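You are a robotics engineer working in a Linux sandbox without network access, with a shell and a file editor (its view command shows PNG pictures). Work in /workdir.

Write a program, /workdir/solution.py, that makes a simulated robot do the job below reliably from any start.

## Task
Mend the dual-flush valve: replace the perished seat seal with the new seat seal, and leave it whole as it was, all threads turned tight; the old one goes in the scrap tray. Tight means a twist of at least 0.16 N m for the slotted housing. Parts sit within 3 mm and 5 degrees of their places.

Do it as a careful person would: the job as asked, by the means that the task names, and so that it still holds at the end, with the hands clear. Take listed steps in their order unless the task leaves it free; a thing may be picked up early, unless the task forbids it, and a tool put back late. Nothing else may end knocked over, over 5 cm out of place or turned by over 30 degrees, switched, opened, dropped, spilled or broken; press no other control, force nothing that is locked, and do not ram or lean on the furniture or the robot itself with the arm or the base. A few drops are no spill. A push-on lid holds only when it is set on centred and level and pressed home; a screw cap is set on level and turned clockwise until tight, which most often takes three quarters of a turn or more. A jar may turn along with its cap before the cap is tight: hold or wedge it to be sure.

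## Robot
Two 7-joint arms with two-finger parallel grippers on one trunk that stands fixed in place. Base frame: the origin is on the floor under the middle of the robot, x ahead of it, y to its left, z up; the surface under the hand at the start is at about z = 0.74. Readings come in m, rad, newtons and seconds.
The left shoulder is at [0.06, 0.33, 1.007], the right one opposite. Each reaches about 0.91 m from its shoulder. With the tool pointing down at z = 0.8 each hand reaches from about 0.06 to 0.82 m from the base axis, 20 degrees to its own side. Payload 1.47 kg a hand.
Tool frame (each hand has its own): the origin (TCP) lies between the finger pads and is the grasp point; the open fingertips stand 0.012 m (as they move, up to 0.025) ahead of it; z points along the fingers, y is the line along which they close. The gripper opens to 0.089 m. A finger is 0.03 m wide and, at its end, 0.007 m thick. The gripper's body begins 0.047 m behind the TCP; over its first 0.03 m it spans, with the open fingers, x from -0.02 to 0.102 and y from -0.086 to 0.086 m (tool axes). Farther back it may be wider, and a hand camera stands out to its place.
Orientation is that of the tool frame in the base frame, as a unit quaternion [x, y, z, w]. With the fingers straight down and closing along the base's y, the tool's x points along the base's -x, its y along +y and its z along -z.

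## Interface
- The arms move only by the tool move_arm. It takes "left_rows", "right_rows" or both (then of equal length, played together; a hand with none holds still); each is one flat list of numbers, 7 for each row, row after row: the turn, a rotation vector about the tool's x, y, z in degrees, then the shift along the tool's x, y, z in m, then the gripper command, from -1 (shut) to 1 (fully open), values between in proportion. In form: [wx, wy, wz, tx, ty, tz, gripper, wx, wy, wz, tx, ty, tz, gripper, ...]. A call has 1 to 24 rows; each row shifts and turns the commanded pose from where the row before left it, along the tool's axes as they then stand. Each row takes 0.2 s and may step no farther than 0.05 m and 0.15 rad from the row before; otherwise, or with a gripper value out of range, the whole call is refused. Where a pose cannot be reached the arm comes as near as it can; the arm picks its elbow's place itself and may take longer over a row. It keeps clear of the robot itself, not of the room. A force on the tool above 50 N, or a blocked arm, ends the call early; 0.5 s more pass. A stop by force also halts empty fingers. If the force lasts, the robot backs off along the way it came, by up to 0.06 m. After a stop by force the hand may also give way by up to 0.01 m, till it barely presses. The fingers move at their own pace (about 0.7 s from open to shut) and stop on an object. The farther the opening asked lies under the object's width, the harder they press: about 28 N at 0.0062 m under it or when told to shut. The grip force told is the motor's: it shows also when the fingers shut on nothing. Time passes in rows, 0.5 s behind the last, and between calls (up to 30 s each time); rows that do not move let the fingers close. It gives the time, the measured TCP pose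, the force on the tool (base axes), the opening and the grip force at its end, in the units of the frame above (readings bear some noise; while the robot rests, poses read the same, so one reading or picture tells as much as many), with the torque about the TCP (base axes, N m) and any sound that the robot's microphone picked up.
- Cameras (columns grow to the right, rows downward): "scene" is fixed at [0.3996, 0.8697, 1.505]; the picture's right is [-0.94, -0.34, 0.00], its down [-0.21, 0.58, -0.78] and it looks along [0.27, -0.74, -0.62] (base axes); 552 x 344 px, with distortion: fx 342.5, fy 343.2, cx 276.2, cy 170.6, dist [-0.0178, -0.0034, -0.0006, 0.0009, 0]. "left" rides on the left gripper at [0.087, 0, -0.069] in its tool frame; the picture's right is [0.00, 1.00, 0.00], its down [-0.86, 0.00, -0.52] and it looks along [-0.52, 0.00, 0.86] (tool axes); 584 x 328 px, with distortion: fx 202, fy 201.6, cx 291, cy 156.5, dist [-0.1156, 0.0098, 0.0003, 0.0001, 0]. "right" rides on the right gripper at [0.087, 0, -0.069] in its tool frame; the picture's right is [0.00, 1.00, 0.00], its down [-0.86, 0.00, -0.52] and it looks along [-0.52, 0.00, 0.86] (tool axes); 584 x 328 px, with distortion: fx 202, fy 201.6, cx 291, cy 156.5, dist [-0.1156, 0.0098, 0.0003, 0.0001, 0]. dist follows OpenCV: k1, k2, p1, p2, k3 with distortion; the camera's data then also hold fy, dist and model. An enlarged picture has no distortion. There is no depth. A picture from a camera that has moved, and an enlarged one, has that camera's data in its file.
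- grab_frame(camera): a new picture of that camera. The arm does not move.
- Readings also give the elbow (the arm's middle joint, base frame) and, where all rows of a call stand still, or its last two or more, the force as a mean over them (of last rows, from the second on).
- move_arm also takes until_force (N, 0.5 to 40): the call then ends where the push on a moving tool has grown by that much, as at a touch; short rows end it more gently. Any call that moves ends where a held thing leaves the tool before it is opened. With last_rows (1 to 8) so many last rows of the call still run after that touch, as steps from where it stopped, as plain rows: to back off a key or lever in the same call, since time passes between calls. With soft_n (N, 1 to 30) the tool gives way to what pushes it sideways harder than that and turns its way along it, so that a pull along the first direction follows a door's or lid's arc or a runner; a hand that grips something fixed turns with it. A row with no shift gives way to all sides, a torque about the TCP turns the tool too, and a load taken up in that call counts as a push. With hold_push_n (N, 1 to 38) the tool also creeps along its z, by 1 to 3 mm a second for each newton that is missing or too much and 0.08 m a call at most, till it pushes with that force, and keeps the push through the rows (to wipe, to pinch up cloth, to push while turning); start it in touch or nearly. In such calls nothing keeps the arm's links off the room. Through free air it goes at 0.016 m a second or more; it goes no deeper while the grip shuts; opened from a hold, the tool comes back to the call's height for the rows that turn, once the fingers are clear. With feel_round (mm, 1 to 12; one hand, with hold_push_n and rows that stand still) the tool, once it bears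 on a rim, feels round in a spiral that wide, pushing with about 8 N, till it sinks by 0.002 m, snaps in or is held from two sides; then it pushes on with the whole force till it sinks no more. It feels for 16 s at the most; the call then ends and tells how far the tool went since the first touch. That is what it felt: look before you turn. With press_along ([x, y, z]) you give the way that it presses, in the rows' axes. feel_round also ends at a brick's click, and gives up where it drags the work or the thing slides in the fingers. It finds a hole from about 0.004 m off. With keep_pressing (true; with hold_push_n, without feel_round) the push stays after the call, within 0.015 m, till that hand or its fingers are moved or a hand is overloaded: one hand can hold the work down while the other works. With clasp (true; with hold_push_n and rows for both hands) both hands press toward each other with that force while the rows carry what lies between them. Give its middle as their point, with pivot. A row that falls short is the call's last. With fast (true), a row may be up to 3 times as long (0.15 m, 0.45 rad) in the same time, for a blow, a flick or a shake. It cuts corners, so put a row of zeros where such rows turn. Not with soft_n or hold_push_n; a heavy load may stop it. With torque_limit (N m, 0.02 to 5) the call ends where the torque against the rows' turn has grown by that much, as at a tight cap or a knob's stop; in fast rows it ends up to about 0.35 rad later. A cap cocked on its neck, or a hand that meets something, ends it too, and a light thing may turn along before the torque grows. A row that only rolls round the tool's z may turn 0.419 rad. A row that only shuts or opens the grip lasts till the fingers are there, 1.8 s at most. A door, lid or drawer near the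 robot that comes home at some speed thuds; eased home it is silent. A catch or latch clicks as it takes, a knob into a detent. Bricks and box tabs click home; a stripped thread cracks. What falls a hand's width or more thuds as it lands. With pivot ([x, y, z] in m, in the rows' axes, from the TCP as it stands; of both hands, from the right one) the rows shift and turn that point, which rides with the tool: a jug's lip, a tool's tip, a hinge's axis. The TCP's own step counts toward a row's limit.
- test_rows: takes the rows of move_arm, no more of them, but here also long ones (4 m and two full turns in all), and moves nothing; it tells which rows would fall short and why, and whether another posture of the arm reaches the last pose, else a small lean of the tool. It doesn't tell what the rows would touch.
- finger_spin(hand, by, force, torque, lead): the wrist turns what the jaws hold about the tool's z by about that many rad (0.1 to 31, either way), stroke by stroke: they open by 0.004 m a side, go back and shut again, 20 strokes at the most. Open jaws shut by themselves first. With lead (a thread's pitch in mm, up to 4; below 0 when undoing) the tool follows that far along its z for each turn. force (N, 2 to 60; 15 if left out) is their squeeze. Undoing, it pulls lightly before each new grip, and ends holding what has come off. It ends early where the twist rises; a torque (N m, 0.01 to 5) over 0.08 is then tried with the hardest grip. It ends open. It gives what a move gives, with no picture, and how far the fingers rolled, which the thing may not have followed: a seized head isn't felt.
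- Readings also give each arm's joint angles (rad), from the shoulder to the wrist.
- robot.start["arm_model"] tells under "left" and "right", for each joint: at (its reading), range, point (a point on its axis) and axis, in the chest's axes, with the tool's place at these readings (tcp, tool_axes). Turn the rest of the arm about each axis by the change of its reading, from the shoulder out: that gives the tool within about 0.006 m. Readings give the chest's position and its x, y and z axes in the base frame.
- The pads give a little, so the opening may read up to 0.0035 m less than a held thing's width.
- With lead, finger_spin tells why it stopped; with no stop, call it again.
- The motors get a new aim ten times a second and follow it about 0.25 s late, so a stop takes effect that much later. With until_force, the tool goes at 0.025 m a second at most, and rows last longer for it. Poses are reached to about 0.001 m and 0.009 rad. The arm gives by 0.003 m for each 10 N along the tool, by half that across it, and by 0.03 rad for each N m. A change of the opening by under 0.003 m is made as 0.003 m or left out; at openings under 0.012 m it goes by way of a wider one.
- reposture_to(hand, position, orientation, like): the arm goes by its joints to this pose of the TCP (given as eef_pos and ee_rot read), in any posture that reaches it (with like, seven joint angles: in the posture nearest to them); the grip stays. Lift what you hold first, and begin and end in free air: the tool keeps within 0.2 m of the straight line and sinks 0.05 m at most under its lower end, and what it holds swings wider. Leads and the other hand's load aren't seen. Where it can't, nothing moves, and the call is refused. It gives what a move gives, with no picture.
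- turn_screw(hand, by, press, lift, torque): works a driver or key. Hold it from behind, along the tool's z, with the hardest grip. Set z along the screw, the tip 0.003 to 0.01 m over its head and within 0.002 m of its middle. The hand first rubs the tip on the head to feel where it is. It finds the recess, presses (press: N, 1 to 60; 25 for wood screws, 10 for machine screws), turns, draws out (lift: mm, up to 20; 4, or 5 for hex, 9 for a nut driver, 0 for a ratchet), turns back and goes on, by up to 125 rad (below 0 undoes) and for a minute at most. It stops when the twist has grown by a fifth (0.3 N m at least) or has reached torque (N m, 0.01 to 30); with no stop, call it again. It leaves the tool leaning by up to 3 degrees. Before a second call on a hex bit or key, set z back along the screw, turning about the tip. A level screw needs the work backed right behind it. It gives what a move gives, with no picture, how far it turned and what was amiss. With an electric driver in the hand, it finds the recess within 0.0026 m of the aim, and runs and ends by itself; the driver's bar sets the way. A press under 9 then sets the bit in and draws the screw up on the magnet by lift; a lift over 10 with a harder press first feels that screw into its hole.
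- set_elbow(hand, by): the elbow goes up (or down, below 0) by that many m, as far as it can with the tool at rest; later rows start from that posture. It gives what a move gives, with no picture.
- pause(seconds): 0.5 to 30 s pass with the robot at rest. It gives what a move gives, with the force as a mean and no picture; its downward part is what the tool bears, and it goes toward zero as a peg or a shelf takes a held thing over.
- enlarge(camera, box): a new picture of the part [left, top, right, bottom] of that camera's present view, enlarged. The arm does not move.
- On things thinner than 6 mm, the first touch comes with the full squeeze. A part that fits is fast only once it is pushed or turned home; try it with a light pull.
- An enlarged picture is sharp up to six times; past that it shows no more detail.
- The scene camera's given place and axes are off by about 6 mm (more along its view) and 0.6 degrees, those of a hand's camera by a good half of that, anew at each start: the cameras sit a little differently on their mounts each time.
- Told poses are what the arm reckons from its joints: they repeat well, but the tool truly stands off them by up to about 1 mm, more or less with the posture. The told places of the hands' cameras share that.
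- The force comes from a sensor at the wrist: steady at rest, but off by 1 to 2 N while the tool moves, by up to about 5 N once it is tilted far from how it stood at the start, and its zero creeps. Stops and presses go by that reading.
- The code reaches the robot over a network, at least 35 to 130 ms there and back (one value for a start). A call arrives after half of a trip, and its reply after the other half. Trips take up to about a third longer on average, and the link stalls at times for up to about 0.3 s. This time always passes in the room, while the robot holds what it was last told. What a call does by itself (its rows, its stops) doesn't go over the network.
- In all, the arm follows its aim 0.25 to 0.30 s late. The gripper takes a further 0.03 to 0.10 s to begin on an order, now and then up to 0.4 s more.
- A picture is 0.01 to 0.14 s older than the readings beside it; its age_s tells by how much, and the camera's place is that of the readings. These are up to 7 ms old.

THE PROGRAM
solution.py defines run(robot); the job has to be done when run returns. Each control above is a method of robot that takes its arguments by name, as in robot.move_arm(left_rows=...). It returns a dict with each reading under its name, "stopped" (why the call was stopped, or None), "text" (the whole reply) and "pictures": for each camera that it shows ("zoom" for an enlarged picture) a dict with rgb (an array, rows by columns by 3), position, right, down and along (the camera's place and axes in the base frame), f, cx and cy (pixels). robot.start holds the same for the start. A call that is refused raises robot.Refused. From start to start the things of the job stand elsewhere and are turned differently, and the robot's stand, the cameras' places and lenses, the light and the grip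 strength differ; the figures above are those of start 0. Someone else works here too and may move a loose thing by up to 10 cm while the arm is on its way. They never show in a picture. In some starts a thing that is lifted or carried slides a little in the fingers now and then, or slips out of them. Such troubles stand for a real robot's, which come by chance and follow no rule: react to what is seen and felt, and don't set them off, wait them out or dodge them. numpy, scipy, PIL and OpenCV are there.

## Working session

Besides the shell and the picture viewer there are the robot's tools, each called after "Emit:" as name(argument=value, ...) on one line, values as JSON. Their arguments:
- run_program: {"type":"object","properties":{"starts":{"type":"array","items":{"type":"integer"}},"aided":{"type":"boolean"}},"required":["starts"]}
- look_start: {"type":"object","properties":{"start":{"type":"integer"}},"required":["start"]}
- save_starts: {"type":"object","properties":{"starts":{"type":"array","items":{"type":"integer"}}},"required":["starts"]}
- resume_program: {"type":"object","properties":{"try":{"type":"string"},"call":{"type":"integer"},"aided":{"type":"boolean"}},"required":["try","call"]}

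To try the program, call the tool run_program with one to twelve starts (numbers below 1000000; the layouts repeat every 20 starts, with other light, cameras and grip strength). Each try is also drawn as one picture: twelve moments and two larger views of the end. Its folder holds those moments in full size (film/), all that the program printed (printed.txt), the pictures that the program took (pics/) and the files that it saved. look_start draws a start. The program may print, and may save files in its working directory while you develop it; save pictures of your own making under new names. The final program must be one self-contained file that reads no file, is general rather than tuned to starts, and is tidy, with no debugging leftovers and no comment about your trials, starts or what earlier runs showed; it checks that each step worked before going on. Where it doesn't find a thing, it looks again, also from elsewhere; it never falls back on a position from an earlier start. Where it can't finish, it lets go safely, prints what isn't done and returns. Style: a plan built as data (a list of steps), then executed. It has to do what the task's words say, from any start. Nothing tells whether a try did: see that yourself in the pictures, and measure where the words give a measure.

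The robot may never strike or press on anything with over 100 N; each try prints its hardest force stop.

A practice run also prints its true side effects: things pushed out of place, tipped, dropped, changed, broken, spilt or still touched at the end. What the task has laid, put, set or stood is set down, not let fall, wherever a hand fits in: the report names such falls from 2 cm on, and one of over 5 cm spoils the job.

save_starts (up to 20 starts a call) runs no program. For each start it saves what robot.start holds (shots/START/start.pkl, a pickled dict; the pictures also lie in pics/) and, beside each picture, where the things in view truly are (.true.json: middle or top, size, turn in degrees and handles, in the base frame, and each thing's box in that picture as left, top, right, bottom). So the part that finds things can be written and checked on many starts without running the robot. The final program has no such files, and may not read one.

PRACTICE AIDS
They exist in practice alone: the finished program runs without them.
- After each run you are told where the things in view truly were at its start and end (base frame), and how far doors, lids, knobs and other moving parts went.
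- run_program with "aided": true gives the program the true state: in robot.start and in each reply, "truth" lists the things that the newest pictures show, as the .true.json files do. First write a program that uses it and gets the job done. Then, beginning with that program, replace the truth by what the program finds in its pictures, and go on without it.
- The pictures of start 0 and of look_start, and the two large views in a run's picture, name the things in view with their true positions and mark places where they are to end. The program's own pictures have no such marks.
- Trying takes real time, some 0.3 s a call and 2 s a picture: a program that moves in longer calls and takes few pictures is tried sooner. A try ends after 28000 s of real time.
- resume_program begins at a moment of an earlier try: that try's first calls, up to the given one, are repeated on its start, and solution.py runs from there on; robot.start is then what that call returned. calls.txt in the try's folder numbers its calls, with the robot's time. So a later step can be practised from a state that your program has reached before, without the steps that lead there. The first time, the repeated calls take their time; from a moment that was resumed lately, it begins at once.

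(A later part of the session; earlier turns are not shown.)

Emit:
run_program(starts=[1083,1075,1058,1006,1012,1013], aided=true)

```text
start 1083: the program ran to its end; ended at 737 s after 469 calls; force stops 0; side effects: none; picture: runs/063_start1083/film.png
truly, at the start (base frame, m): new seat seal middle [0.609, 0.276, 0.76], turned -63.0 degrees; stop collar middle [0.61, -0.04, 0.934], turned -90.0 degrees; slotted housing middle [0.61, -0.04, 0.865], turned -90.0 degrees; top cap middle [0.61, -0.04, 0.974], turned -90.0 degrees; scrap top [0.659, -0.313, 0.744], turned -70.0 degrees
truly, at the end (base frame, m): new seat seal middle [0.61, -0.04, 0.825], turned -92.0 degrees; stop collar middle [0.61, -0.04, 0.934], turned -90.0 degrees; slotted housing middle [0.61, -0.04, 0.865], turned -67.0 degrees; top cap middle [0.61, -0.04, 0.974], turned -90.0 degrees; perished seat seal middle [0.652, -0.316, 0.748], turned -116.0 degrees; scrap top [0.659, -0.313, 0.744], turned -70.0 degrees
Trouble while trying to fit the ballast ring: stopped in row 6 (right hand): the held thing left the tool; the commanded pose is now the measured one
The valve is mended.

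start 1075: the program ran to its end; ended at 673 s after 450 calls; force stops 0; side effects: none; picture: runs/063_start1075/film.png
truly, at the start (base frame, m): new seat seal middle [0.664, 0.16, 0.76], turned -109.0 degrees; stop collar middle [0.66, -0.09, 0.934], turned -90.0 degrees; slotted housing middle [0.66, -0.09, 0.865], turned -90.0 degrees; top cap middle [0.66, -0.09, 0.974], turned -90.0 degrees; scrap top [0.686, -0.385, 0.744], turned -80.0 degrees
truly, at the end (base frame, m): new seat seal middle [0.66, -0.09, 0.825], turned -135.0 degrees; stop collar middle [0.66, -0.09, 0.934], turned -94.0 degrees; slotted housing middle [0.66, -0.09, 0.865], turned -68.0 degrees; top cap middle [0.66, -0.09, 0.974], turned -90.0 degrees; perished seat seal middle [0.68, -0.388, 0.748], turned -119.0 degrees; scrap top [0.687, -0.385, 0.744], turned -80.0 degrees
The valve is mended.

start 1058: the program ran to its end; ended at 756 s after 495 calls; force stops 0; side effects: none; picture: runs/063_start1058/film.png
truly, at the start (base frame, m): new seat seal middle [0.646, 0.307, 0.76], turned -70.0 degrees; stop collar middle [0.61, 0.01, 0.934], turned -90.0 degrees; slotted housing middle [0.61, 0.01, 0.865], turned -90.0 degrees; top cap middle [0.61, 0.01, 0.974], turned -90.0 degrees; perished seat seal middle [0.61, 0.01, 0.825], turned -90.0 degrees; scrap top [0.594, -0.237, 0.744], turned -67.0 degrees
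truly, at the end (base frame, m): new seat seal middle [0.609, 0.01, 0.825], turned -96.0 degrees; stop collar middle [0.61, 0.009, 0.934], turned -90.0 degrees; slotted housing middle [0.61, 0.01, 0.865], turned -91.0 degrees; top cap middle [0.61, 0.01, 0.974], turned -92.0 degrees; perished seat seal middle [0.587, -0.239, 0.748], turned -110.0 degrees; scrap top [0.595, -0.236, 0.744], turned -67.0 degrees
Trouble while trying to take off the ballast ring: stopped in row 5 (left hand): the held thing left the tool; the commanded pose is now the measured one
Trouble while trying to fit the ballast ring: stopped in row 5 (left hand): the held thing left the tool; the commanded pose is now the measured one
Trouble while trying to fit the housing: a pose was out of reach
The valve is mended.

start 1006: the program ran to its end; ended at 686 s after 435 calls; force stops 0; side effects: none; picture: runs/063_start1006/film.png
truly, at the start (base frame, m): new seat seal middle [0.654, -0.029, 0.76], turned -91.0 degrees; stop collar middle [0.61, -0.34, 0.934], turned -90.0 degrees; slotted housing middle [0.61, -0.34, 0.865], turned -90.0 degrees; top cap middle [0.61, -0.34, 0.974], turned -90.0 degrees; scrap top [0.592, -0.584, 0.744], turned -75.0 degrees
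truly, at the end (base frame, m): new seat seal middle [0.61, -0.339, 0.825], turned -120.0 degrees; stop collar middle [0.611, -0.34, 0.934], turned -91.0 degrees; slotted housing middle [0.61, -0.34, 0.865], turned -69.0 degrees; top cap middle [0.61, -0.34, 0.974], turned -91.0 degrees; perished seat seal middle [0.587, -0.578, 0.748], turned -108.0 degrees; scrap top [0.593, -0.583, 0.744], turned -75.0 degrees
The valve is mended.

start 1012: the program ran to its end; ended at 767 s after 510 calls; force stops 0; side effects: none; picture: runs/063_start1012/film.png
truly, at the start (base frame, m): new seat seal middle [0.623, 0.573, 0.76], turned -108.0 degrees; stop collar middle [0.61, 0.26, 0.934], turned -90.0 degrees; slotted housing middle [0.61, 0.26, 0.865], turned -90.0 degrees; top cap middle [0.61, 0.26, 0.974], turned -90.0 degrees; scrap top [0.673, 0.003, 0.744], turned -80.0 degrees
truly, at the end (base frame, m): new seat seal middle [0.611, 0.26, 0.825], turned -137.0 degrees; half-flush float middle [0.61, 0.26, 0.865], turned -49.0 degrees; stop collar middle [0.609, 0.26, 0.934], turned -108.0 degrees; slotted housing middle [0.61, 0.26, 0.865], turned -68.0 degrees; top cap middle [0.61, 0.26, 0.974], turned -91.0 degrees; perished seat seal middle [0.668, 0.006, 0.748], turned -121.0 degrees; scrap top [0.673, 0.001, 0.744], turned -80.0 degrees
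Trouble while trying to take off the stop collar: stopped in row 16 (left hand): the held thing left the tool; the commanded pose is now the measured one
Trouble while trying to take off the float: stopped in row 14 (left hand): the held thing left the tool; the commanded pose is now the measured one
The valve is mended.

start 1013: the program ran to its end; ended at 688 s after 448 calls; force stops 0; side effects: none; picture: runs/063_start1013/film.png
truly, at the start (base frame, m): new seat seal middle [0.723, 0.447, 0.76], turned -121.0 degrees; stop collar middle [0.71, 0.16, 0.934], turned -90.0 degrees; slotted housing middle [0.71, 0.16, 0.865], turned -90.0 degrees; top cap middle [0.71, 0.16, 0.974], turned -90.0 degrees; scrap top [0.702, -0.156, 0.744], turned -112.0 degrees
truly, at the end (base frame, m): new seat seal middle [0.71, 0.16, 0.825], turned -145.0 degrees; lift disc middle [0.711, 0.16, 0.837], turned -88.0 degrees; stop collar middle [0.71, 0.16, 0.934], turned -88.0 degrees; slotted housing middle [0.71, 0.16, 0.865], turned -68.0 degrees; top cap middle [0.71, 0.16, 0.974], turned -105.0 degrees; perished seat seal middle [0.695, -0.16, 0.748], turned -113.0 degrees; scrap top [0.703, -0.155, 0.744], turned -112.0 degrees
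Trouble while trying to press on the top cap: the top cap isn't where it seemed to be
The valve is mended.
```

```bash
cd /workdir; ls runs | tail -20; wc -l dev/p1.py dev/p2.py; cat dev/mk.sh; grep -h "lowway\|LOSS" runs/063_*/dev.txt | head -120
```

```text
056_start158
056_start159
062_start1024
062_start1031
062_start1045
062_start1047
062_start1058
062_start1075
062_start1083
062_start1084
062_start12
062_start154
062_start18
062_start6
063_start1006
063_start1012
063_start1013
063_start1058
063_start1075
063_start1083
  510 dev/p1.py
 1280 dev/p2.py
 1790 total
cd /workdir; cat dev/p1.py dev/p2.py > dev/main.py; if [ "$1" = final ]; then cp dev/main.py solution.py; else cat dev/main.py dev/wrap.py > solution.py; fi; python3 -m py_compile solution.py && echo ok
  lowway 4 bottom [0.267, 0.267, 0.05, 0.05]
  lowway 4 bottom [0.267, 0.267, 0.05, 0.05]
  lowway 4 bottom [0.267, 0.267, 0.051, 0.051]
  lowway 4 bottom [0.267, 0.267, 0.05, 0.05]
  lowway 4 bottom [0.267, 0.267, 0.05, 0.05]
  lowway 4 bottom [0.267, 0.267, 0.05, 0.05]
  lowway 4 bottom [0.062, 0.062, 0.267, 0.267]
  lowway 4 bottom [0.05, 0.05, 0.267, 0.267]
  lowway 4 bottom [0.05, 0.05, 0.267, 0.267]
  lowway 4 bottom [0.05, 0.05, 0.267, 0.267]
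  lowway 4 bottom [0.05, 0.05, 0.267, 0.267]
  lowway 4 bottom [0.05, 0.05, 0.267, 0.267]
  lowway 4 bottom [0.05, 0.05, 0.267, 0.267]
  lowway 4 bottom [0.267, 0.267, 0.05, 0.05]
  lowway 4 bottom [0.267, 0.267, 0.05, 0.05]
  LOSS stop collar t 64.1 hand at [-0.178 -0.259  0.049] now (array([-0.171, -0.246,  0.008]), 0) True
  lowway 4 bottom [0.267, 0.267, 0.05, 0.05]
  lowway 4 bottom [0.267, 0.267, 0.05, 0.05]
  lowway 4 bottom [0.267, 0.267, 0.05, 0.05]
  LOSS half-flush float t 250.5 hand at [-0.146 -0.166  0.051] now (array([-0.111, -0.09 ,  0.019]), 0) True
  lowway 2 bottom [0.05, 0.05]
  lowway 4 bottom [0.267, 0.267, 0.05, 0.05]
  lowway 4 bottom [0.061, 0.061, 0.267, 0.267]
  lowway 4 bottom [0.05, 0.05, 0.267, 0.267]
  lowway 4 bottom [0.05, 0.05, 0.267, 0.267]
  lowway 4 bottom [0.05, 0.05, 0.267, 0.267]
  lowway 4 bottom [0.05, 0.05, 0.267, 0.267]
  lowway 4 bottom [0.051, 0.051, 0.267, 0.267]
  lowway 4 bottom [0.051, 0.051, 0.267, 0.267]
  lowway 4 bottom [0.267, 0.267, 0.05, 0.051]
  lowway 4 bottom [0.267, 0.267, 0.05, 0.05]
  lowway 4 bottom [0.267, 0.267, 0.05, 0.05]
  lowway 4 bottom [0.267, 0.267, 0.05, 0.05]
  lowway 4 bottom [0.267, 0.267, 0.05, 0.05]
  lowway 4 bottom [0.267, 0.267, 0.05, 0.05]
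  lowway 4 bottom [0.061, 0.061, 0.267, 0.267]
  lowway 4 bottom [0.05, 0.05, 0.267, 0.267]
  lowway 4 bottom [0.05, 0.05, 0.267, 0.267]
  lowway 4 bottom [0.05, 0.05, 0.267, 0.267]
  lowway 4 bottom [0.05, 0.05, 0.267, 0.267]
  lowway 4 bottom [0.05, 0.05, 0.267, 0.267]
  lowway 4 bottom [0.05, 0.05, 0.267, 0.267]
  lowway 4 bottom [0.267, 0.267, 0.05, 0.051]
  lowway 4 bottom [0.267, 0.267, 0.05, 0.05]
  lowway 4 bottom [0.267, 0.267, 0.05, 0.05]
  LOSS ballast ring t 171.8 hand at [-0.     0.     0.198] now (array([-0.  ,  0.  ,  0.15]), 0) False
  lowway 4 bottom [0.267, 0.267, 0.05, 0.05]
  lowway 4 bottom [0.267, 0.267, 0.05, 0.05]
  lowway 4 bottom [0.267, 0.267, 0.05, 0.05]
  lowway 4 bottom [0.059, 0.059, 0.267, 0.267]
  lowway 4 bottom [0.05, 0.05, 0.267, 0.267]
  lowway 4 bottom [0.05, 0.05, 0.267, 0.267]
  lowway 4 bottom [0.05, 0.05, 0.267, 0.267]
  LOSS ballast ring t 494.5 hand at [-0.127  0.013  0.05 ] now (array([-0.139, -0.038,  0.005]), 0) True
  lowway 4 bottom [0.05, 0.05, 0.267, 0.267]
  lowway 4 bottom [0.05, 0.05, 0.267, 0.267]
  lowway 4 bottom [0.05, 0.05, 0.267, 0.267]
  lowway 4 bottom [0.05, 0.05, 0.267, 0.267]
  lowway 4 bottom [0.267, 0.267, 0.05, 0.05]
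  lowway 4 bottom [0.267, 0.267, 0.05, 0.05]
  lowway 4 bottom [0.267, 0.267, 0.05, 0.05]
  lowway 4 bottom [0.267, 0.267, 0.05, 0.05]
  lowway 4 bottom [0.267, 0.267, 0.121, 0.121]
  lowway 4 bottom [0.267, 0.267, 0.05, 0.05]
  lowway 4 bottom [0.061, 0.061, 0.267, 0.267]
  lowway 4 bottom [0.05, 0.05, 0.267, 0.267]
  lowway 4 bottom [0.122, 0.122, 0.267, 0.267]
  lowway 4 bottom [0.05, 0.05, 0.267, 0.267]
  lowway 4 bottom [0.05, 0.05, 0.267, 0.267]
  lowway 4 bottom [0.05, 0.05, 0.267, 0.267]
  lowway 4 bottom [0.05, 0.05, 0.267, 0.267]
  lowway 4 bottom [0.267, 0.267, 0.05, 0.051]
  lowway 4 bottom [0.267, 0.267, 0.05, 0.05]
  lowway 4 bottom [0.267, 0.267, 0.05, 0.05]
  lowway 4 bottom [0.267, 0.267, 0.05, 0.05]
  lowway 4 bottom [0.267, 0.267, 0.051, 0.051]
  lowway 2 bottom [0.05, 0.05]
  lowway 4 bottom [0.267, 0.267, 0.05, 0.05]
  lowway 4 bottom [0.063, 0.063, 0.267, 0.267]
  lowway 4 bottom [0.05, 0.05, 0.267, 0.267]
  lowway 4 bottom [0.05, 0.05, 0.267, 0.267]
  LOSS ballast ring t 489.7 hand at [-0.1  -0.16  0.03] now (array([-0.101, -0.16 ,  0.006]), 0) True
  lowway 4 bottom [0.05, 0.05, 0.267, 0.267]
  lowway 4 bottom [0.05, 0.05, 0.267, 0.267]
  lowway 4 bottom [0.05, 0.05, 0.267, 0.267]
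  lowway 4 bottom [0.05, 0.05, 0.267, 0.267]
```

```bash
cd /workdir; cat dev/p1.py
```

```text
"""Mend a dual-flush valve: strip it, swap its seat seal and build it up again.

Every loose part is a ring or a cup on the valve's upright tube. The hand carries each one leaning
forward and pinched near the fingers' lowest corner, so that the gripper's body passes the tube
and its camera sees the part side on. Parts are found by colour and then measured by laying their
outlines on the edges of the picture. Only the housing's thread is worked from above.
"""
import functools
import math
from dataclasses import dataclass, field

import cv2
import numpy as np
from scipy.ndimage import gaussian_filter1d
from scipy.spatial.transform import Rotation

# ---------------------------------------------------------------- geometry

UP = np.array([0.0, 0.0, 1.0])
UPSIDE_DOWN = np.diag([-1.0, 1.0, -1.0])


def unit(v):
    return v / np.maximum(np.linalg.norm(v, axis=-1, keepdims=True), 1e-12)


def spin(rotvec):
    return Rotation.from_rotvec(rotvec).as_matrix()


def ramp(x, zero, one):
    return np.clip((x - zero) / (one - zero), 0.0, 1.0)


def apart(a, b):
    """The distance between places, heights left aside."""
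    return np.linalg.norm((np.asarray(a) - b)[..., :2], axis=-1)


def at_height(points, z):
    moved = np.array(points, float)
    moved[..., 2] = z
    return moved


def turned(yaw):
    """A turn about the vertical (degrees), or one for each of several angles."""
    return spin(np.multiply.outer(np.radians(yaw), UP))


def tool_axes(yaw, lean):
    """The fingers point down, leaning forward by lean towards the heading yaw (degrees)."""
    return turned(yaw) @ spin([0, -math.radians(lean), 0]) @ UPSIDE_DOWN


def level_axes(axes):
    """Ahead, sideways and up, for a tool whose fingers close level."""
    side = unit(axes[:, 1] * [1, 1, 0])
    return np.column_stack([np.cross(side, UP), side, UP])


def lattice(*spans):
    """All combinations of the (first, last, step) spans, one to a row."""
    ticks = [np.arange(first, last + step / 2, step) for first, last, step in spans]
    return np.stack(np.meshgrid(*ticks, indexing="ij"), -1).reshape(-1, len(spans))


@dataclass
class Fix:
    """Where a thing is: its origin, its axes, and the share of its edges that a picture bears out."""
    base: np.ndarray
    axes: np.ndarray = field(default_factory=lambda: np.eye(3))
    quality: float = 0.0
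    points: int = 0         # on those edges

    @property
    def axis(self):
        return self.axes[:, 2]

    @property
    def tilt(self):
        return math.degrees(math.acos(np.clip(self.axis[2], -1, 1)))

    @property
    def on_end(self):
        return abs(self.axis[2]) > 0.96


def best_of(fixes, least):
    """The best of the fixes that are better than least; None if there is none."""
    return max((fix for fix in fixes if fix and fix.quality > least), key=lambda fix: fix.quality, default=None)


@dataclass(frozen=True)
class Shape:
    """Coaxial drums (radius, bottom, top, rounding below, rounding above).

    A rounding of None marks an end that runs on into something else and so has no edge.
    Given the radii of the bores at both ends, it shows the edges within its outline too."""
    drums: tuple
    bores: tuple = ()

    @property
    def radius(self):
        return max(drum[0] for drum in self.drums)

    @property
    def height(self):
        return max(drum[2] for drum in self.drums)

    def middle(self, fix):
        return fix.base + self.height / 2 * fix.axis

    def sole(self, axis):
        """How far its lowest point lies under its middle when its axis points this way."""
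        across = math.sqrt(max(0.0, 1 - axis[2] ** 2))
        return max(drum[0] * across + (self.height / 2 - level) * axis[2] for drum in self.drums for level in drum[1:3])

    def footing(self, fix):
        """The point under its middle, at the height of its lowest point."""
        return self.middle(fix) - self.sole(fix.axis) * UP

    def resting(self, footing, axes):
        """Its base when it rests on this footing."""
        return footing + self.sole(axes[:, 2]) * UP - self.height / 2 * axes[:, 2]

    def hoops(self, fix):
        """Points all round its ends and its waist."""
        hoop = self.radius * turned(np.arange(0, 360, 30))[:, 0]
        return fix.base + np.concatenate([hoop + share * self.height * UP for share in (0, 0.5, 1)]) @ fix.axes.T

    def edges(self, base, axes, eye, count=14):
        """Points on the outline seen from eye, their tangents, their outward sides, which are in sight."""
        axis, base = axes[:, 2], np.asarray(base, float)[..., None, :]
        height = np.sum((eye - base) * axis, -1, keepdims=True)
        across = eye - base - height * axis
        span = np.maximum(np.linalg.norm(across, axis=-1, keepdims=True), 1e-9)
        near, side = across / span, np.cross(axis, across / span)
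        steps = ((np.arange(count) + 0.5) / count)[:, None]
        found = []

        def radial(angle):
            return np.cos(angle) * near + np.sin(angle) * side

        def add(points, tangents, outward, swell=0.0):
            normals = unit(np.cross(tangents, points - eye))
            normals *= np.where(np.sum(normals * outward, -1, keepdims=True) < 0, -1, 1)
            found.append((points + swell * normals, tangents + 0 * points, normals))

        for radius, low, high, soft_low, soft_high in self.drums:
            limb = np.arccos(np.minimum(radius / span, 1.0))
            near_arc, far_arc = (2 * steps - 1) * limb, limb + steps * 2 * (np.pi - limb)
            for level, soft, sign in ((low, soft_low, -1), (high, soft_high, 1)):
                if soft is not None:
                    facing = (height - level) * sign / span
                    out = radial(np.where(facing > 0, far_arc, near_arc))
                    add(base + (radius - soft) * out + (level - sign * soft) * axis,
                        np.cross(axis, out), out + sign * axis, soft)
                    if self.bores and soft < 0.001 and np.all(facing > 0.2):
                        out = radial(near_arc)
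                        rim = base + (radius - soft / 2) * out + (level - sign * soft / 2) * axis
                        add(rim, np.cross(axis, out), out)
            if high - low > 0.002:
                levels = np.linspace(low + (soft_low or 0), high - (soft_high or 0),
                                     2 + min(count, int((high - low) * count / 0.04)))
                for out in (radial(limb), radial(-limb)):
                    add(base + radius * out + (levels[1:, None] + levels[:-1, None]) / 2 * axis, axis, out)
        for bore, level, sign in zip(self.bores, (0.0, self.height), (-1, 1)):
            if bore and np.all((height - level) * sign > 0.2 * span):
                out = radial(np.concatenate([steps, steps + 1]) * np.pi)
                add(base + bore * out + level * axis, np.cross(axis, out), -out)
        points, tangents, normals = (np.concatenate(group, -2) for group in zip(*found))
        return points, tangents, normals, ~self.hides(points + 0.0005 * normals - base, axis, eye - base)

    def hides(self, points, axis, eye):
        """Which of the points one of the drums hides from eye."""
        hidden = np.zeros(points.shape[:-1], bool)
        if len(self.drums) == 1:
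            return hidden
        rays = eye - points
        rise, level = rays @ axis + 1e-12, points @ axis
        flat_points, flat_rays = points - level[..., None] * axis, rays - rise[..., None] * axis
        closest = -np.sum(flat_points * flat_rays, -1) / np.sum(flat_rays ** 2, -1)
        for radius, low, high, soft_low, soft_high in self.drums:
            soft = 0.3 * max(soft_low or 0, soft_high or 0)
            ends = (np.array([low + soft, high - soft]) - level[..., None]) / rise[..., None]
            enter, leave = np.maximum(ends.min(-1), 0), ends.max(-1)
            within = flat_points + np.clip(closest, enter, leave)[..., None] * flat_rays
            hidden |= (leave > enter) & (np.linalg.norm(within, axis=-1) < radius - soft)
        return hidden


@dataclass(frozen=True)
class Squashed:
    """A rubber shape pressed to a share of its width along its y."""
    shape: Shape
    share: float

    def edges(self, base, axes, eye, count=14):
        stretch = axes @ np.diag([self.share ** -0.5, self.share, 1]) @ axes.T
        origin, undo = np.asarray(base)[..., None, :], np.linalg.inv(stretch)
        points, tangents, normals, seen = self.shape.edges(base, axes, origin + (eye - origin) @ undo, count)
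        return origin + (points - origin) @ stretch, unit(tangents @ stretch), unit(normals @ undo), seen


class OpenFingers:
    """The straight edges of the wide open fingers as their own camera sees them, in the tool's axes."""
    # Each edge of the finger on the +y side: its two ends and its outward side, in mm.
    LINES = np.array([[[14.5, 52.6, 9.0], [14.5, 52.6, -3.5], [0, 1, 0]],
                      [[14.5, 53.4, -7.0], [14.5, 53.4, -16.0], [0, 1, 0]],
                      [[14.5, 47.2, 10.7], [14.5, 50.7, 10.7], [0, 0, 1]],
                      [[10.0, 44.75, 10.8], [-10.0, 44.75, 10.8], [0, -1, 0]],
                      [[-14.5, 44.4, 6.0], [-14.5, 44.4, -22.0], [0, -1, 0]]]) / 1000

    def edges(self, base, axes, eye, count=10):
        lines = np.concatenate([self.LINES, self.LINES * [1, -1, 1]]) @ axes.T
        first, last, outward = np.repeat(lines, count, 0).transpose(1, 0, 2)
        steps = np.tile(np.linspace(0, 1, count), len(lines))[:, None]
        points = np.asarray(base)[..., None, :] + first + steps * (last - first)
        normals = unit(np.cross(last - first, points - eye))
        normals *= np.where(np.sum(normals * outward, -1, keepdims=True) < 0, -1, 1)
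        return points, unit(last - first) + 0 * points, normals, np.ones(points.shape[:-1], bool)


# ---------------------------------------------------------------- pictures

GAMMA = 2.2
TABLE_GREEN = np.exp([-0.03, 0.15, 0.03])       # the table's red, green and blue to one another, without a cast
# Each colour: its hue's middle and half width (degrees), its least and most saturation.
COLOURS = {"blue": (217, 20, 0.40, 2.0), "yellow": (48, 14, 0.45, 2.0), "green": (132, 25, 0.34, 2.0),
           "red": (2, 11, 0.42, 2.0), "orange": (16, 9, 0.45, 2.0), "brown": (35, 25, 0.18, 0.72)}


def hsv(rgb):
    return np.moveaxis(cv2.cvtColor((rgb / 255).astype(np.float32), cv2.COLOR_RGB2HSV), -1, 0)


def sample(image, uv):
    """The image's values at an array of pixel places."""
    flat = uv.reshape(-1, 2).astype(np.float32)
    padded = np.resize(flat, (len(flat) // 1024 + 1, 1024, 2))
    values = cv2.remap(image, padded, None, cv2.INTER_LINEAR, borderMode=cv2.BORDER_REPLICATE)
    return values.reshape(-1, *image.shape[2:])[:len(flat)].reshape(uv.shape[:-1] + image.shape[2:])


class View:
    """A picture, with the place and the axes (right, down, along) of its camera and that camera's white balance."""

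    def __init__(self, picture, eye=None, axes=None, balance=None):
        self.picture, self.rgb = picture, picture["rgb"].astype(np.float32)
        self.eye = np.array(picture["position"]) if eye is None else eye
        self.axes = np.column_stack([picture[k] for k in ("right", "down", "along")]) if axes is None else axes
        self.focal = np.array([picture["f"], picture.get("fy", picture["f"])])
        self.middle = np.array([picture["cx"], picture["cy"]])
        self.lens = picture.get("dist", np.zeros(5))
        self.size = np.array(self.rgb.shape[1::-1])
        self.grain = max(1.0, picture["f"] / 260)  # pixels to the finest step worth looking at
        self.balance = self.white_balance() if balance is None else balance
        self.smooth = cv2.GaussianBlur(self.rgb, (0, 0), 0.6 * self.grain) * self.balance.astype(np.float32)
        self.tint = functools.lru_cache(self.tint)

    def white_balance(self):
        """The gains that give the table before the robot its true green."""
        spots = self.project(lattice((0.26, 0.6, 0.01), (-0.5, 0.5, 0.01), (TABLE, TABLE, 1)))
        logs = np.log(sample(cv2.blur(self.rgb, (5, 5)), spots[self.shows(spots)]) + 3)
        logs = logs[logs @ [-0.5, 1, -0.5] > 0.05]
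        gains = np.log(TABLE_GREEN) - (np.median(logs - logs[:, 1:2], 0) if len(logs) else np.log(TABLE_GREEN))
        return np.exp(gains - gains.mean())

    def project(self, points):
        local = (np.asarray(points) - self.eye) @ self.axes
        x, y = np.moveaxis(local[..., :2] / np.maximum(local[..., 2:], 1e-3), -1, 0)
        k1, k2, p1, p2, k3 = self.lens
        r2 = np.minimum(x * x + y * y, 6.0)
        k = 1 + r2 * (k1 + r2 * (k2 + r2 * k3))
        bent = [x * k + 2 * p1 * x * y + p2 * (r2 + 2 * x * x), y * k + 2 * p2 * x * y + p1 * (r2 + 2 * y * y)]
        return np.stack(bent, -1) * self.focal + self.middle

    def shows(self, uv, margin=2):
        return np.all((uv >= margin) & (uv <= self.size - 1 - margin), axis=-1)

    def tint(self, colour):
        """How well each pixel suits a colour, from 0 to 1."""
        hue, saturation, value = hsv(self.smooth)
        if colour in ("grey", "table"):
            greenness = np.log(self.smooth + 3) @ np.float32([-0.5, 1, -0.5])
            bare = (greenness > 0.1) & (saturation < 0.33) & (value > 0.18)
            usual = float(np.median(greenness[bare])) if bare.mean() > 0.05 else 0.16
            likeness = (ramp(greenness, usual - 0.035, usual - 0.085) * ramp(greenness, -0.12, -0.06)
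                        if colour == "grey" else ramp(np.abs(greenness - usual), 0.09, 0.06))
            return likeness * ramp(saturation, 0.38, 0.3) * ramp(value, 0.12, 0.2)
        middle, width, least, most = COLOURS[colour]
        return (ramp(np.abs((hue - middle + 180) % 360 - 180), width + 3, width - 3) * ramp(value, 0.02, 0.06)
                * ramp(saturation, least - 0.08, least + 0.08) * ramp(saturation, most + 0.05, most - 0.05))


def match(view, shape, colour, bases, axes=np.eye(3), slack=0.002):
    """The one of the bases at which the shape stands out best, by colour or else by plain contrast."""
    image, scores = view.tint(colour) if colour else view.smooth, []

    def change(points, way):
        return sample(image, view.project(points - slack * way)) - sample(image, view.project(points + slack * way))

    for some in np.array_split(bases, len(bases) // 1500 + 1):
        points, tangents, normals, seen = shape.edges(some, axes, view.eye, 8)
        step = change(points, normals)
        if not colour:
            step = ramp(np.linalg.norm(step, axis=-1) - np.linalg.norm(change(points, tangents), axis=-1), 4, 30)
        counted = seen & view.shows(view.project(points + slack * normals))
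        scores.append(np.sum(step * counted, -1) / np.maximum(counted.sum(-1), 0.7 * seen.sum(-1) + 1e-6))
    scores = np.concatenate(scores)
    close = (scores > scores.max() - 0.03) & (np.linalg.norm(bases - bases[scores.argmax()], axis=1) < 4 * slack)
    return Fix(bases[close].mean(0), axes, float(scores.max()))


def feel_edges(view, points, tangents, reach):
    """For each model point: its pixel, its normal, how far along that the picture's edge lies, its weight."""
    uv = view.project(points)
    along = unit(view.project(points + 1e-4 * tangents) - uv)
    out = along[:, ::-1] * [1, -1]
    steps = np.arange(-int(2 * reach + 8), int(2 * reach + 8) + 1) * 0.5
    grid = steps[None, :, None, None] * out[:, None, None] + np.array([[-1], [0], [1]]) * along[:, None, None]
    profile = sample(view.rgb, uv[:, None, None] + view.grain * grid).mean(2)
    # An edge is chosen as the eye would see it, but placed in linear light, where blur doesn't shift it.
    strength, sharp = (2 * np.linalg.norm(gaussian_filter1d(values, 1.4, axis=1, order=1), axis=-1)
                       for values in (profile, (profile / 255) ** GAMMA))
    peaks = (strength >= np.roll(strength, 1, 1)) & (strength > np.roll(strength, -1, 1)) & (np.abs(steps) <= reach)
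    merit = peaks * np.sqrt(strength) * np.exp(-0.5 * (steps / (0.6 * reach)) ** 2)
    each, best = np.arange(len(uv)), np.clip(merit.argmax(1), 2, len(steps) - 3)
    weight = ramp(strength[each, best], 1.5, 6.0) * (merit.max(1) > 0)
    best += np.argmax([sharp[each, best + k] for k in (-1, 0, 1)], 0) - 1
    before, peak, after = (sharp[each, best + k] for k in (-1, 0, 1))
    fine = np.clip(0.5 * (before - after) / np.minimum(before - 2 * peak + after, -1e-9), -0.7, 0.7)
    return uv, out, steps[best] + 0.5 * fine, weight


def fit(view, shape, guess, shifts, turns=(0, 0, 0), prior=None):
    """Shift and turn a shape until its edges lie on those of the picture.

    shifts (m) and turns (degrees) tell how far it may lie from the prior, along the prior's axes."""
    prior = prior or guess
    spread = np.maximum(np.r_[shifts, np.radians(turns)], 1e-7)
    frame, base, axes = prior.axes, guess.base, guess.axes
    for reach in (4, 3, 2.5, 2, 1.5, 1.5):
        points, tangents, _, seen = shape.edges(base, axes, view.eye)
        seen &= view.shows(view.project(points), 3 * view.grain)
        if seen.sum() < 10:
            return Fix(base, axes)
        points = points[seen]
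        uv, out, miss, weight = feel_edges(view, points, tangents[seen], reach)
        moves = list(frame.T) + [np.cross(turn, points - base) for turn in frame.T]
        slope = np.stack([np.sum((view.project(points + 1e-5 * move) - uv) * out, -1) for move in moves], -1)
        slope *= spread / (1e-5 * view.grain)
        twist = Rotation.from_matrix(axes @ frame.T).as_rotvec()
        off, step = np.r_[(base - prior.base) @ frame, twist @ frame] / spread, np.zeros(6)
        for width in np.array([0.7, 0.45, 0.3, 0.25]) * reach:
            trust = weight / (1 + ((miss - slope @ step) / width) ** 2) ** 2
            step = np.linalg.solve(slope.T @ (slope * trust[:, None]) + np.eye(6), slope.T @ (trust * miss) - off)
        base, axes = base + frame @ (step * spread)[:3], spin(frame @ (step * spread)[3:]) @ axes
    lengths = np.sort(np.linalg.norm(uv[:, None] - uv, axis=-1), axis=1)[:, 1:3].mean(1)
    quality = np.average(weight * (np.abs(miss - slope @ step) < 0.8), weights=lengths)
    return Fix(base, axes, float(quality), len(points))


def best_fit(view, shape, guess, shifts, turns=(0, 0, 0), prior=None):
    """The best of several fits begun a little apart, since a highlight can draw one astray."""
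    nudges = np.array([[0, 0, 0], [0, 0, 0.002], [0, 0, -0.002], [0.003, 0, 0], [-0.003, 0, 0]])
    fits = [fit(view, shape, Fix(guess.base + guess.axes @ nudge, guess.axes), shifts, turns, prior or guess)
            for nudge in nudges]
    return max(fits, key=lambda found: found.quality - 0.03 * (found is not fits[0]))


# ---------------------------------------------------------------- the valve's parts

@dataclass(frozen=True)
class Part:
    name: str
    colour: str
    shape: Shape
    seat: float            # the height of its bottom on the valve, from the tube's top
    width: float           # where it is pinched
    pinch: float           # the height of the fingers' lowest corner over its bottom
    bores: tuple           # the radii of its openings below and on top
    grip: float = 0.0      # the opening asked for to hold it; the fingers shut fully on all but rubber
    rights: float = 16     # the tilt (degrees) from which it surely falls back on its bottom

    @property
    def opening(self):
        return 2 * self.shape.radius + 0.017

    @property
    def grey(self):
        return self.colour == "grey"

    @property
    def rubber(self):
        return self.grip > 0

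    @property
    def one_way(self):
        """Whether its ends differ, so that it can be upside down."""
        return len(self.shape.drums) > 1 or self.bores[0] != self.bores[1]

    @property
    def ends(self):
        """Its axes on either end, as far as they differ."""
        return [np.eye(3), UPSIDE_DOWN] if self.one_way else [np.eye(3)]

    def tilted(self, tilts, step):
        """Its axes at these tilts, pointing every way, as far as they differ (degrees)."""
        return [turned(yaw) @ spin([0, math.radians(tilt), 0]) for tilt in tilts for yaw in range(0, 360, step)
                if self.one_way or (tilt, yaw) < (90, 180)]

    @property
    def bored(self):
        return Shape(self.shape.drums, self.bores)

    def flipped(self, fix):
        """The pose with its ends changed over."""
        return Fix(fix.base + self.shape.height * fix.axis, fix.axes @ UPSIDE_DOWN, fix.quality)

    def leans(self, fix):
        """Whether it is tipped off its end or its side by enough to matter."""
        return abs((fix.tilt + 45) % 90 - 45) > min(10, 0.4 / self.shape.height)


def drum(radius, height, rounding=0.0005):
    return Shape(((radius, 0.0, height, 0.0005, rounding),))


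CAP = Part("top cap", "blue", drum(0.0155, 0.022, 0.003), -0.016, 0.031, 0.002, (0.0117, 0.0))
COLLAR = Part("stop collar", "yellow", drum(0.019, 0.018), -0.054, 0.038, 0.0015, (0.012, 0.012))
HOUSING = Part("slotted housing", "grey", Shape(((0.029, 0.034, 0.12, None, 0.0055), (0.0296, 0.0, 0.018, 0.0, None))),
               -0.169, 0.058, 0.078, (0.026, 0.0125))
RING = Part("ballast ring", "grey", drum(0.018, 0.012), -0.094, 0.036, 0.0015, (0.0125, 0.0125))
FLOAT = Part("half-flush float", "green", drum(0.0225, 0.04), -0.134, 0.045, 0.008, (0.012, 0.012))
DISC = Part("lift disc", "red", Shape(((0.023, 0.0, 0.006, 0.0005, 0.0005), (0.016, 0.006, 0.016, None, 0.0005))),
            -0.150, 0.032, 0.0075, (0.012, 0.012), rights=71)
OLD_SEAL = Part("perished seat seal", "brown", drum(0.024, 0.008), -0.158, 0.048, -0.006, (0.015, 0.015), 0.027)
NEW_SEAL = Part("new seat seal", "orange", drum(0.024, 0.008), -0.158, 0.048, -0.006, (0.015, 0.015), 0.034)

TUBE = Shape(((0.011, -0.03, 0.0, None, 0.0005),))
TUBE_MOUTH = Shape(TUBE.drums, (0.0, 0.009))
VALVE_HEAD = Shape(((0.0155, -0.016, 0.006, 0.0005, 0.003), (0.011, -0.036, -0.016, None, None),
                    (0.019, -0.054, -0.036, 0.0005, 0.0005)))
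RING_FACE = Shape(((0.018, 0.0115, 0.012, 0.0, 0.0),), (0.0, 0.0125))   # its sides only mirror their surroundings
TRAY = drum(0.07, 0.035, 0.003)

TABLE = 0.74
TUBE_HEIGHT = 0.239     # of its top over the table
PLATE = 0.018           # of the stand's plate
CLAMPS = (-0.048, 0.048)        # to either side of the tube
TRAY_FLOOR = 0.004
BOARD = 0.006           # of the board that the new seal comes on
PEDESTAL = 0.016        # of the new seal's bottom
THREAD_PITCH = 0.0025
THREAD_TURN = 735       # degrees from tight to free
STROKE = 245            # degrees that the wrist turns the housing in one grip
TIGHT = 0.25            # N m


# ---------------------------------------------------------------- making out a lying part

def guess_at(view, part, footings, axes, slack):
    """The one of the footings on which a part with these axes stands out best."""
    shape, bases = part.shape, part.shape.resting(footings, axes)
    if len(bases) > 2000:
        radius, _, top = shape.drums[0][:3]
        probes = [axes @ [0, radius - 0.004, top - 0.002], shape.height / 2 * axes[:, 2] + (radius - 0.003) * UP]
        spots = view.project(bases[:, None] + probes)
        liking = np.max(sample(view.tint(part.colour), spots) * view.shows(spots), -1)
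        bases = bases[np.argsort(-liking)[:int(np.clip(np.sum(liking > 0.3), 1, 16000))]]
    if part is RING and abs(axes[2, 2]) > 0.8:
        return match(view, RING_FACE, None, bases, axes, 0.002)
    if part is RING and np.linalg.norm(view.eye - bases[0]) < 0.2:      # a low view shows the table in its face
        return match(view, part.bored, None, bases, axes, 0.002)
    return match(view, shape, part.colour, bases, axes, slack + 0.03 * shape.height * (abs(axes[2, 2]) < 0.99))


def guesses(view, part, footings, poses, slack):
    """A guess for each of the poses, the best first."""
    return sorted((guess_at(view, part, footings, axes, slack) for axes in poses), key=lambda fix: -fix.quality)


def best_pose(view, shape, resting, tipping, last):
    """The pose that the picture's edges bear out best, from guesses that may only turn and others that may tip too.

    One that points the same way as the last known pose has the benefit of the doubt."""
    def merit(fix):
        return fix.points * (fix.quality - 0.42) * (1.5 if fix.axis @ last.axis > 0.8 else 1.0)

    def best(starts, tips):
        fits = [best_fit(view, shape, guess, 0.006 - 0.003 * np.abs(guess.axes[2]),
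                         [10, 10, 0] if tips else 8 * np.abs(guess.axes[2]))
                for guess in starts if guess.quality > 0.35]
        return max(fits, key=merit, default=Fix(np.zeros(3)))

    rests = best(resting, False)
    leans = best(tipping, True) if rests.quality < 0.72 else rests
    return leans if not resting or leans.quality > max(rests.quality + 0.1, 0.78) else rests


def make_out(view, part, footings, last):
    """How a part lies on one of the footings; None if the view doesn't show it there."""
    ends = guesses(view, part, footings, part.ends, 0.002)
    sides = guesses(view, part, footings, part.tilted([90], 10), 0.002)
    sides = [guess for guess in sides if guess.quality > sides[0].quality - 0.1]
    aslant = guesses(view, part, footings, part.tilted([20, 40, 60, 120, 140, 160], 30), 0.002)[:4]
    found = best_pose(view, part.bored, ends + sides, aslant + sides[:2], last)
    return found if found.quality > 0.6 else None
```

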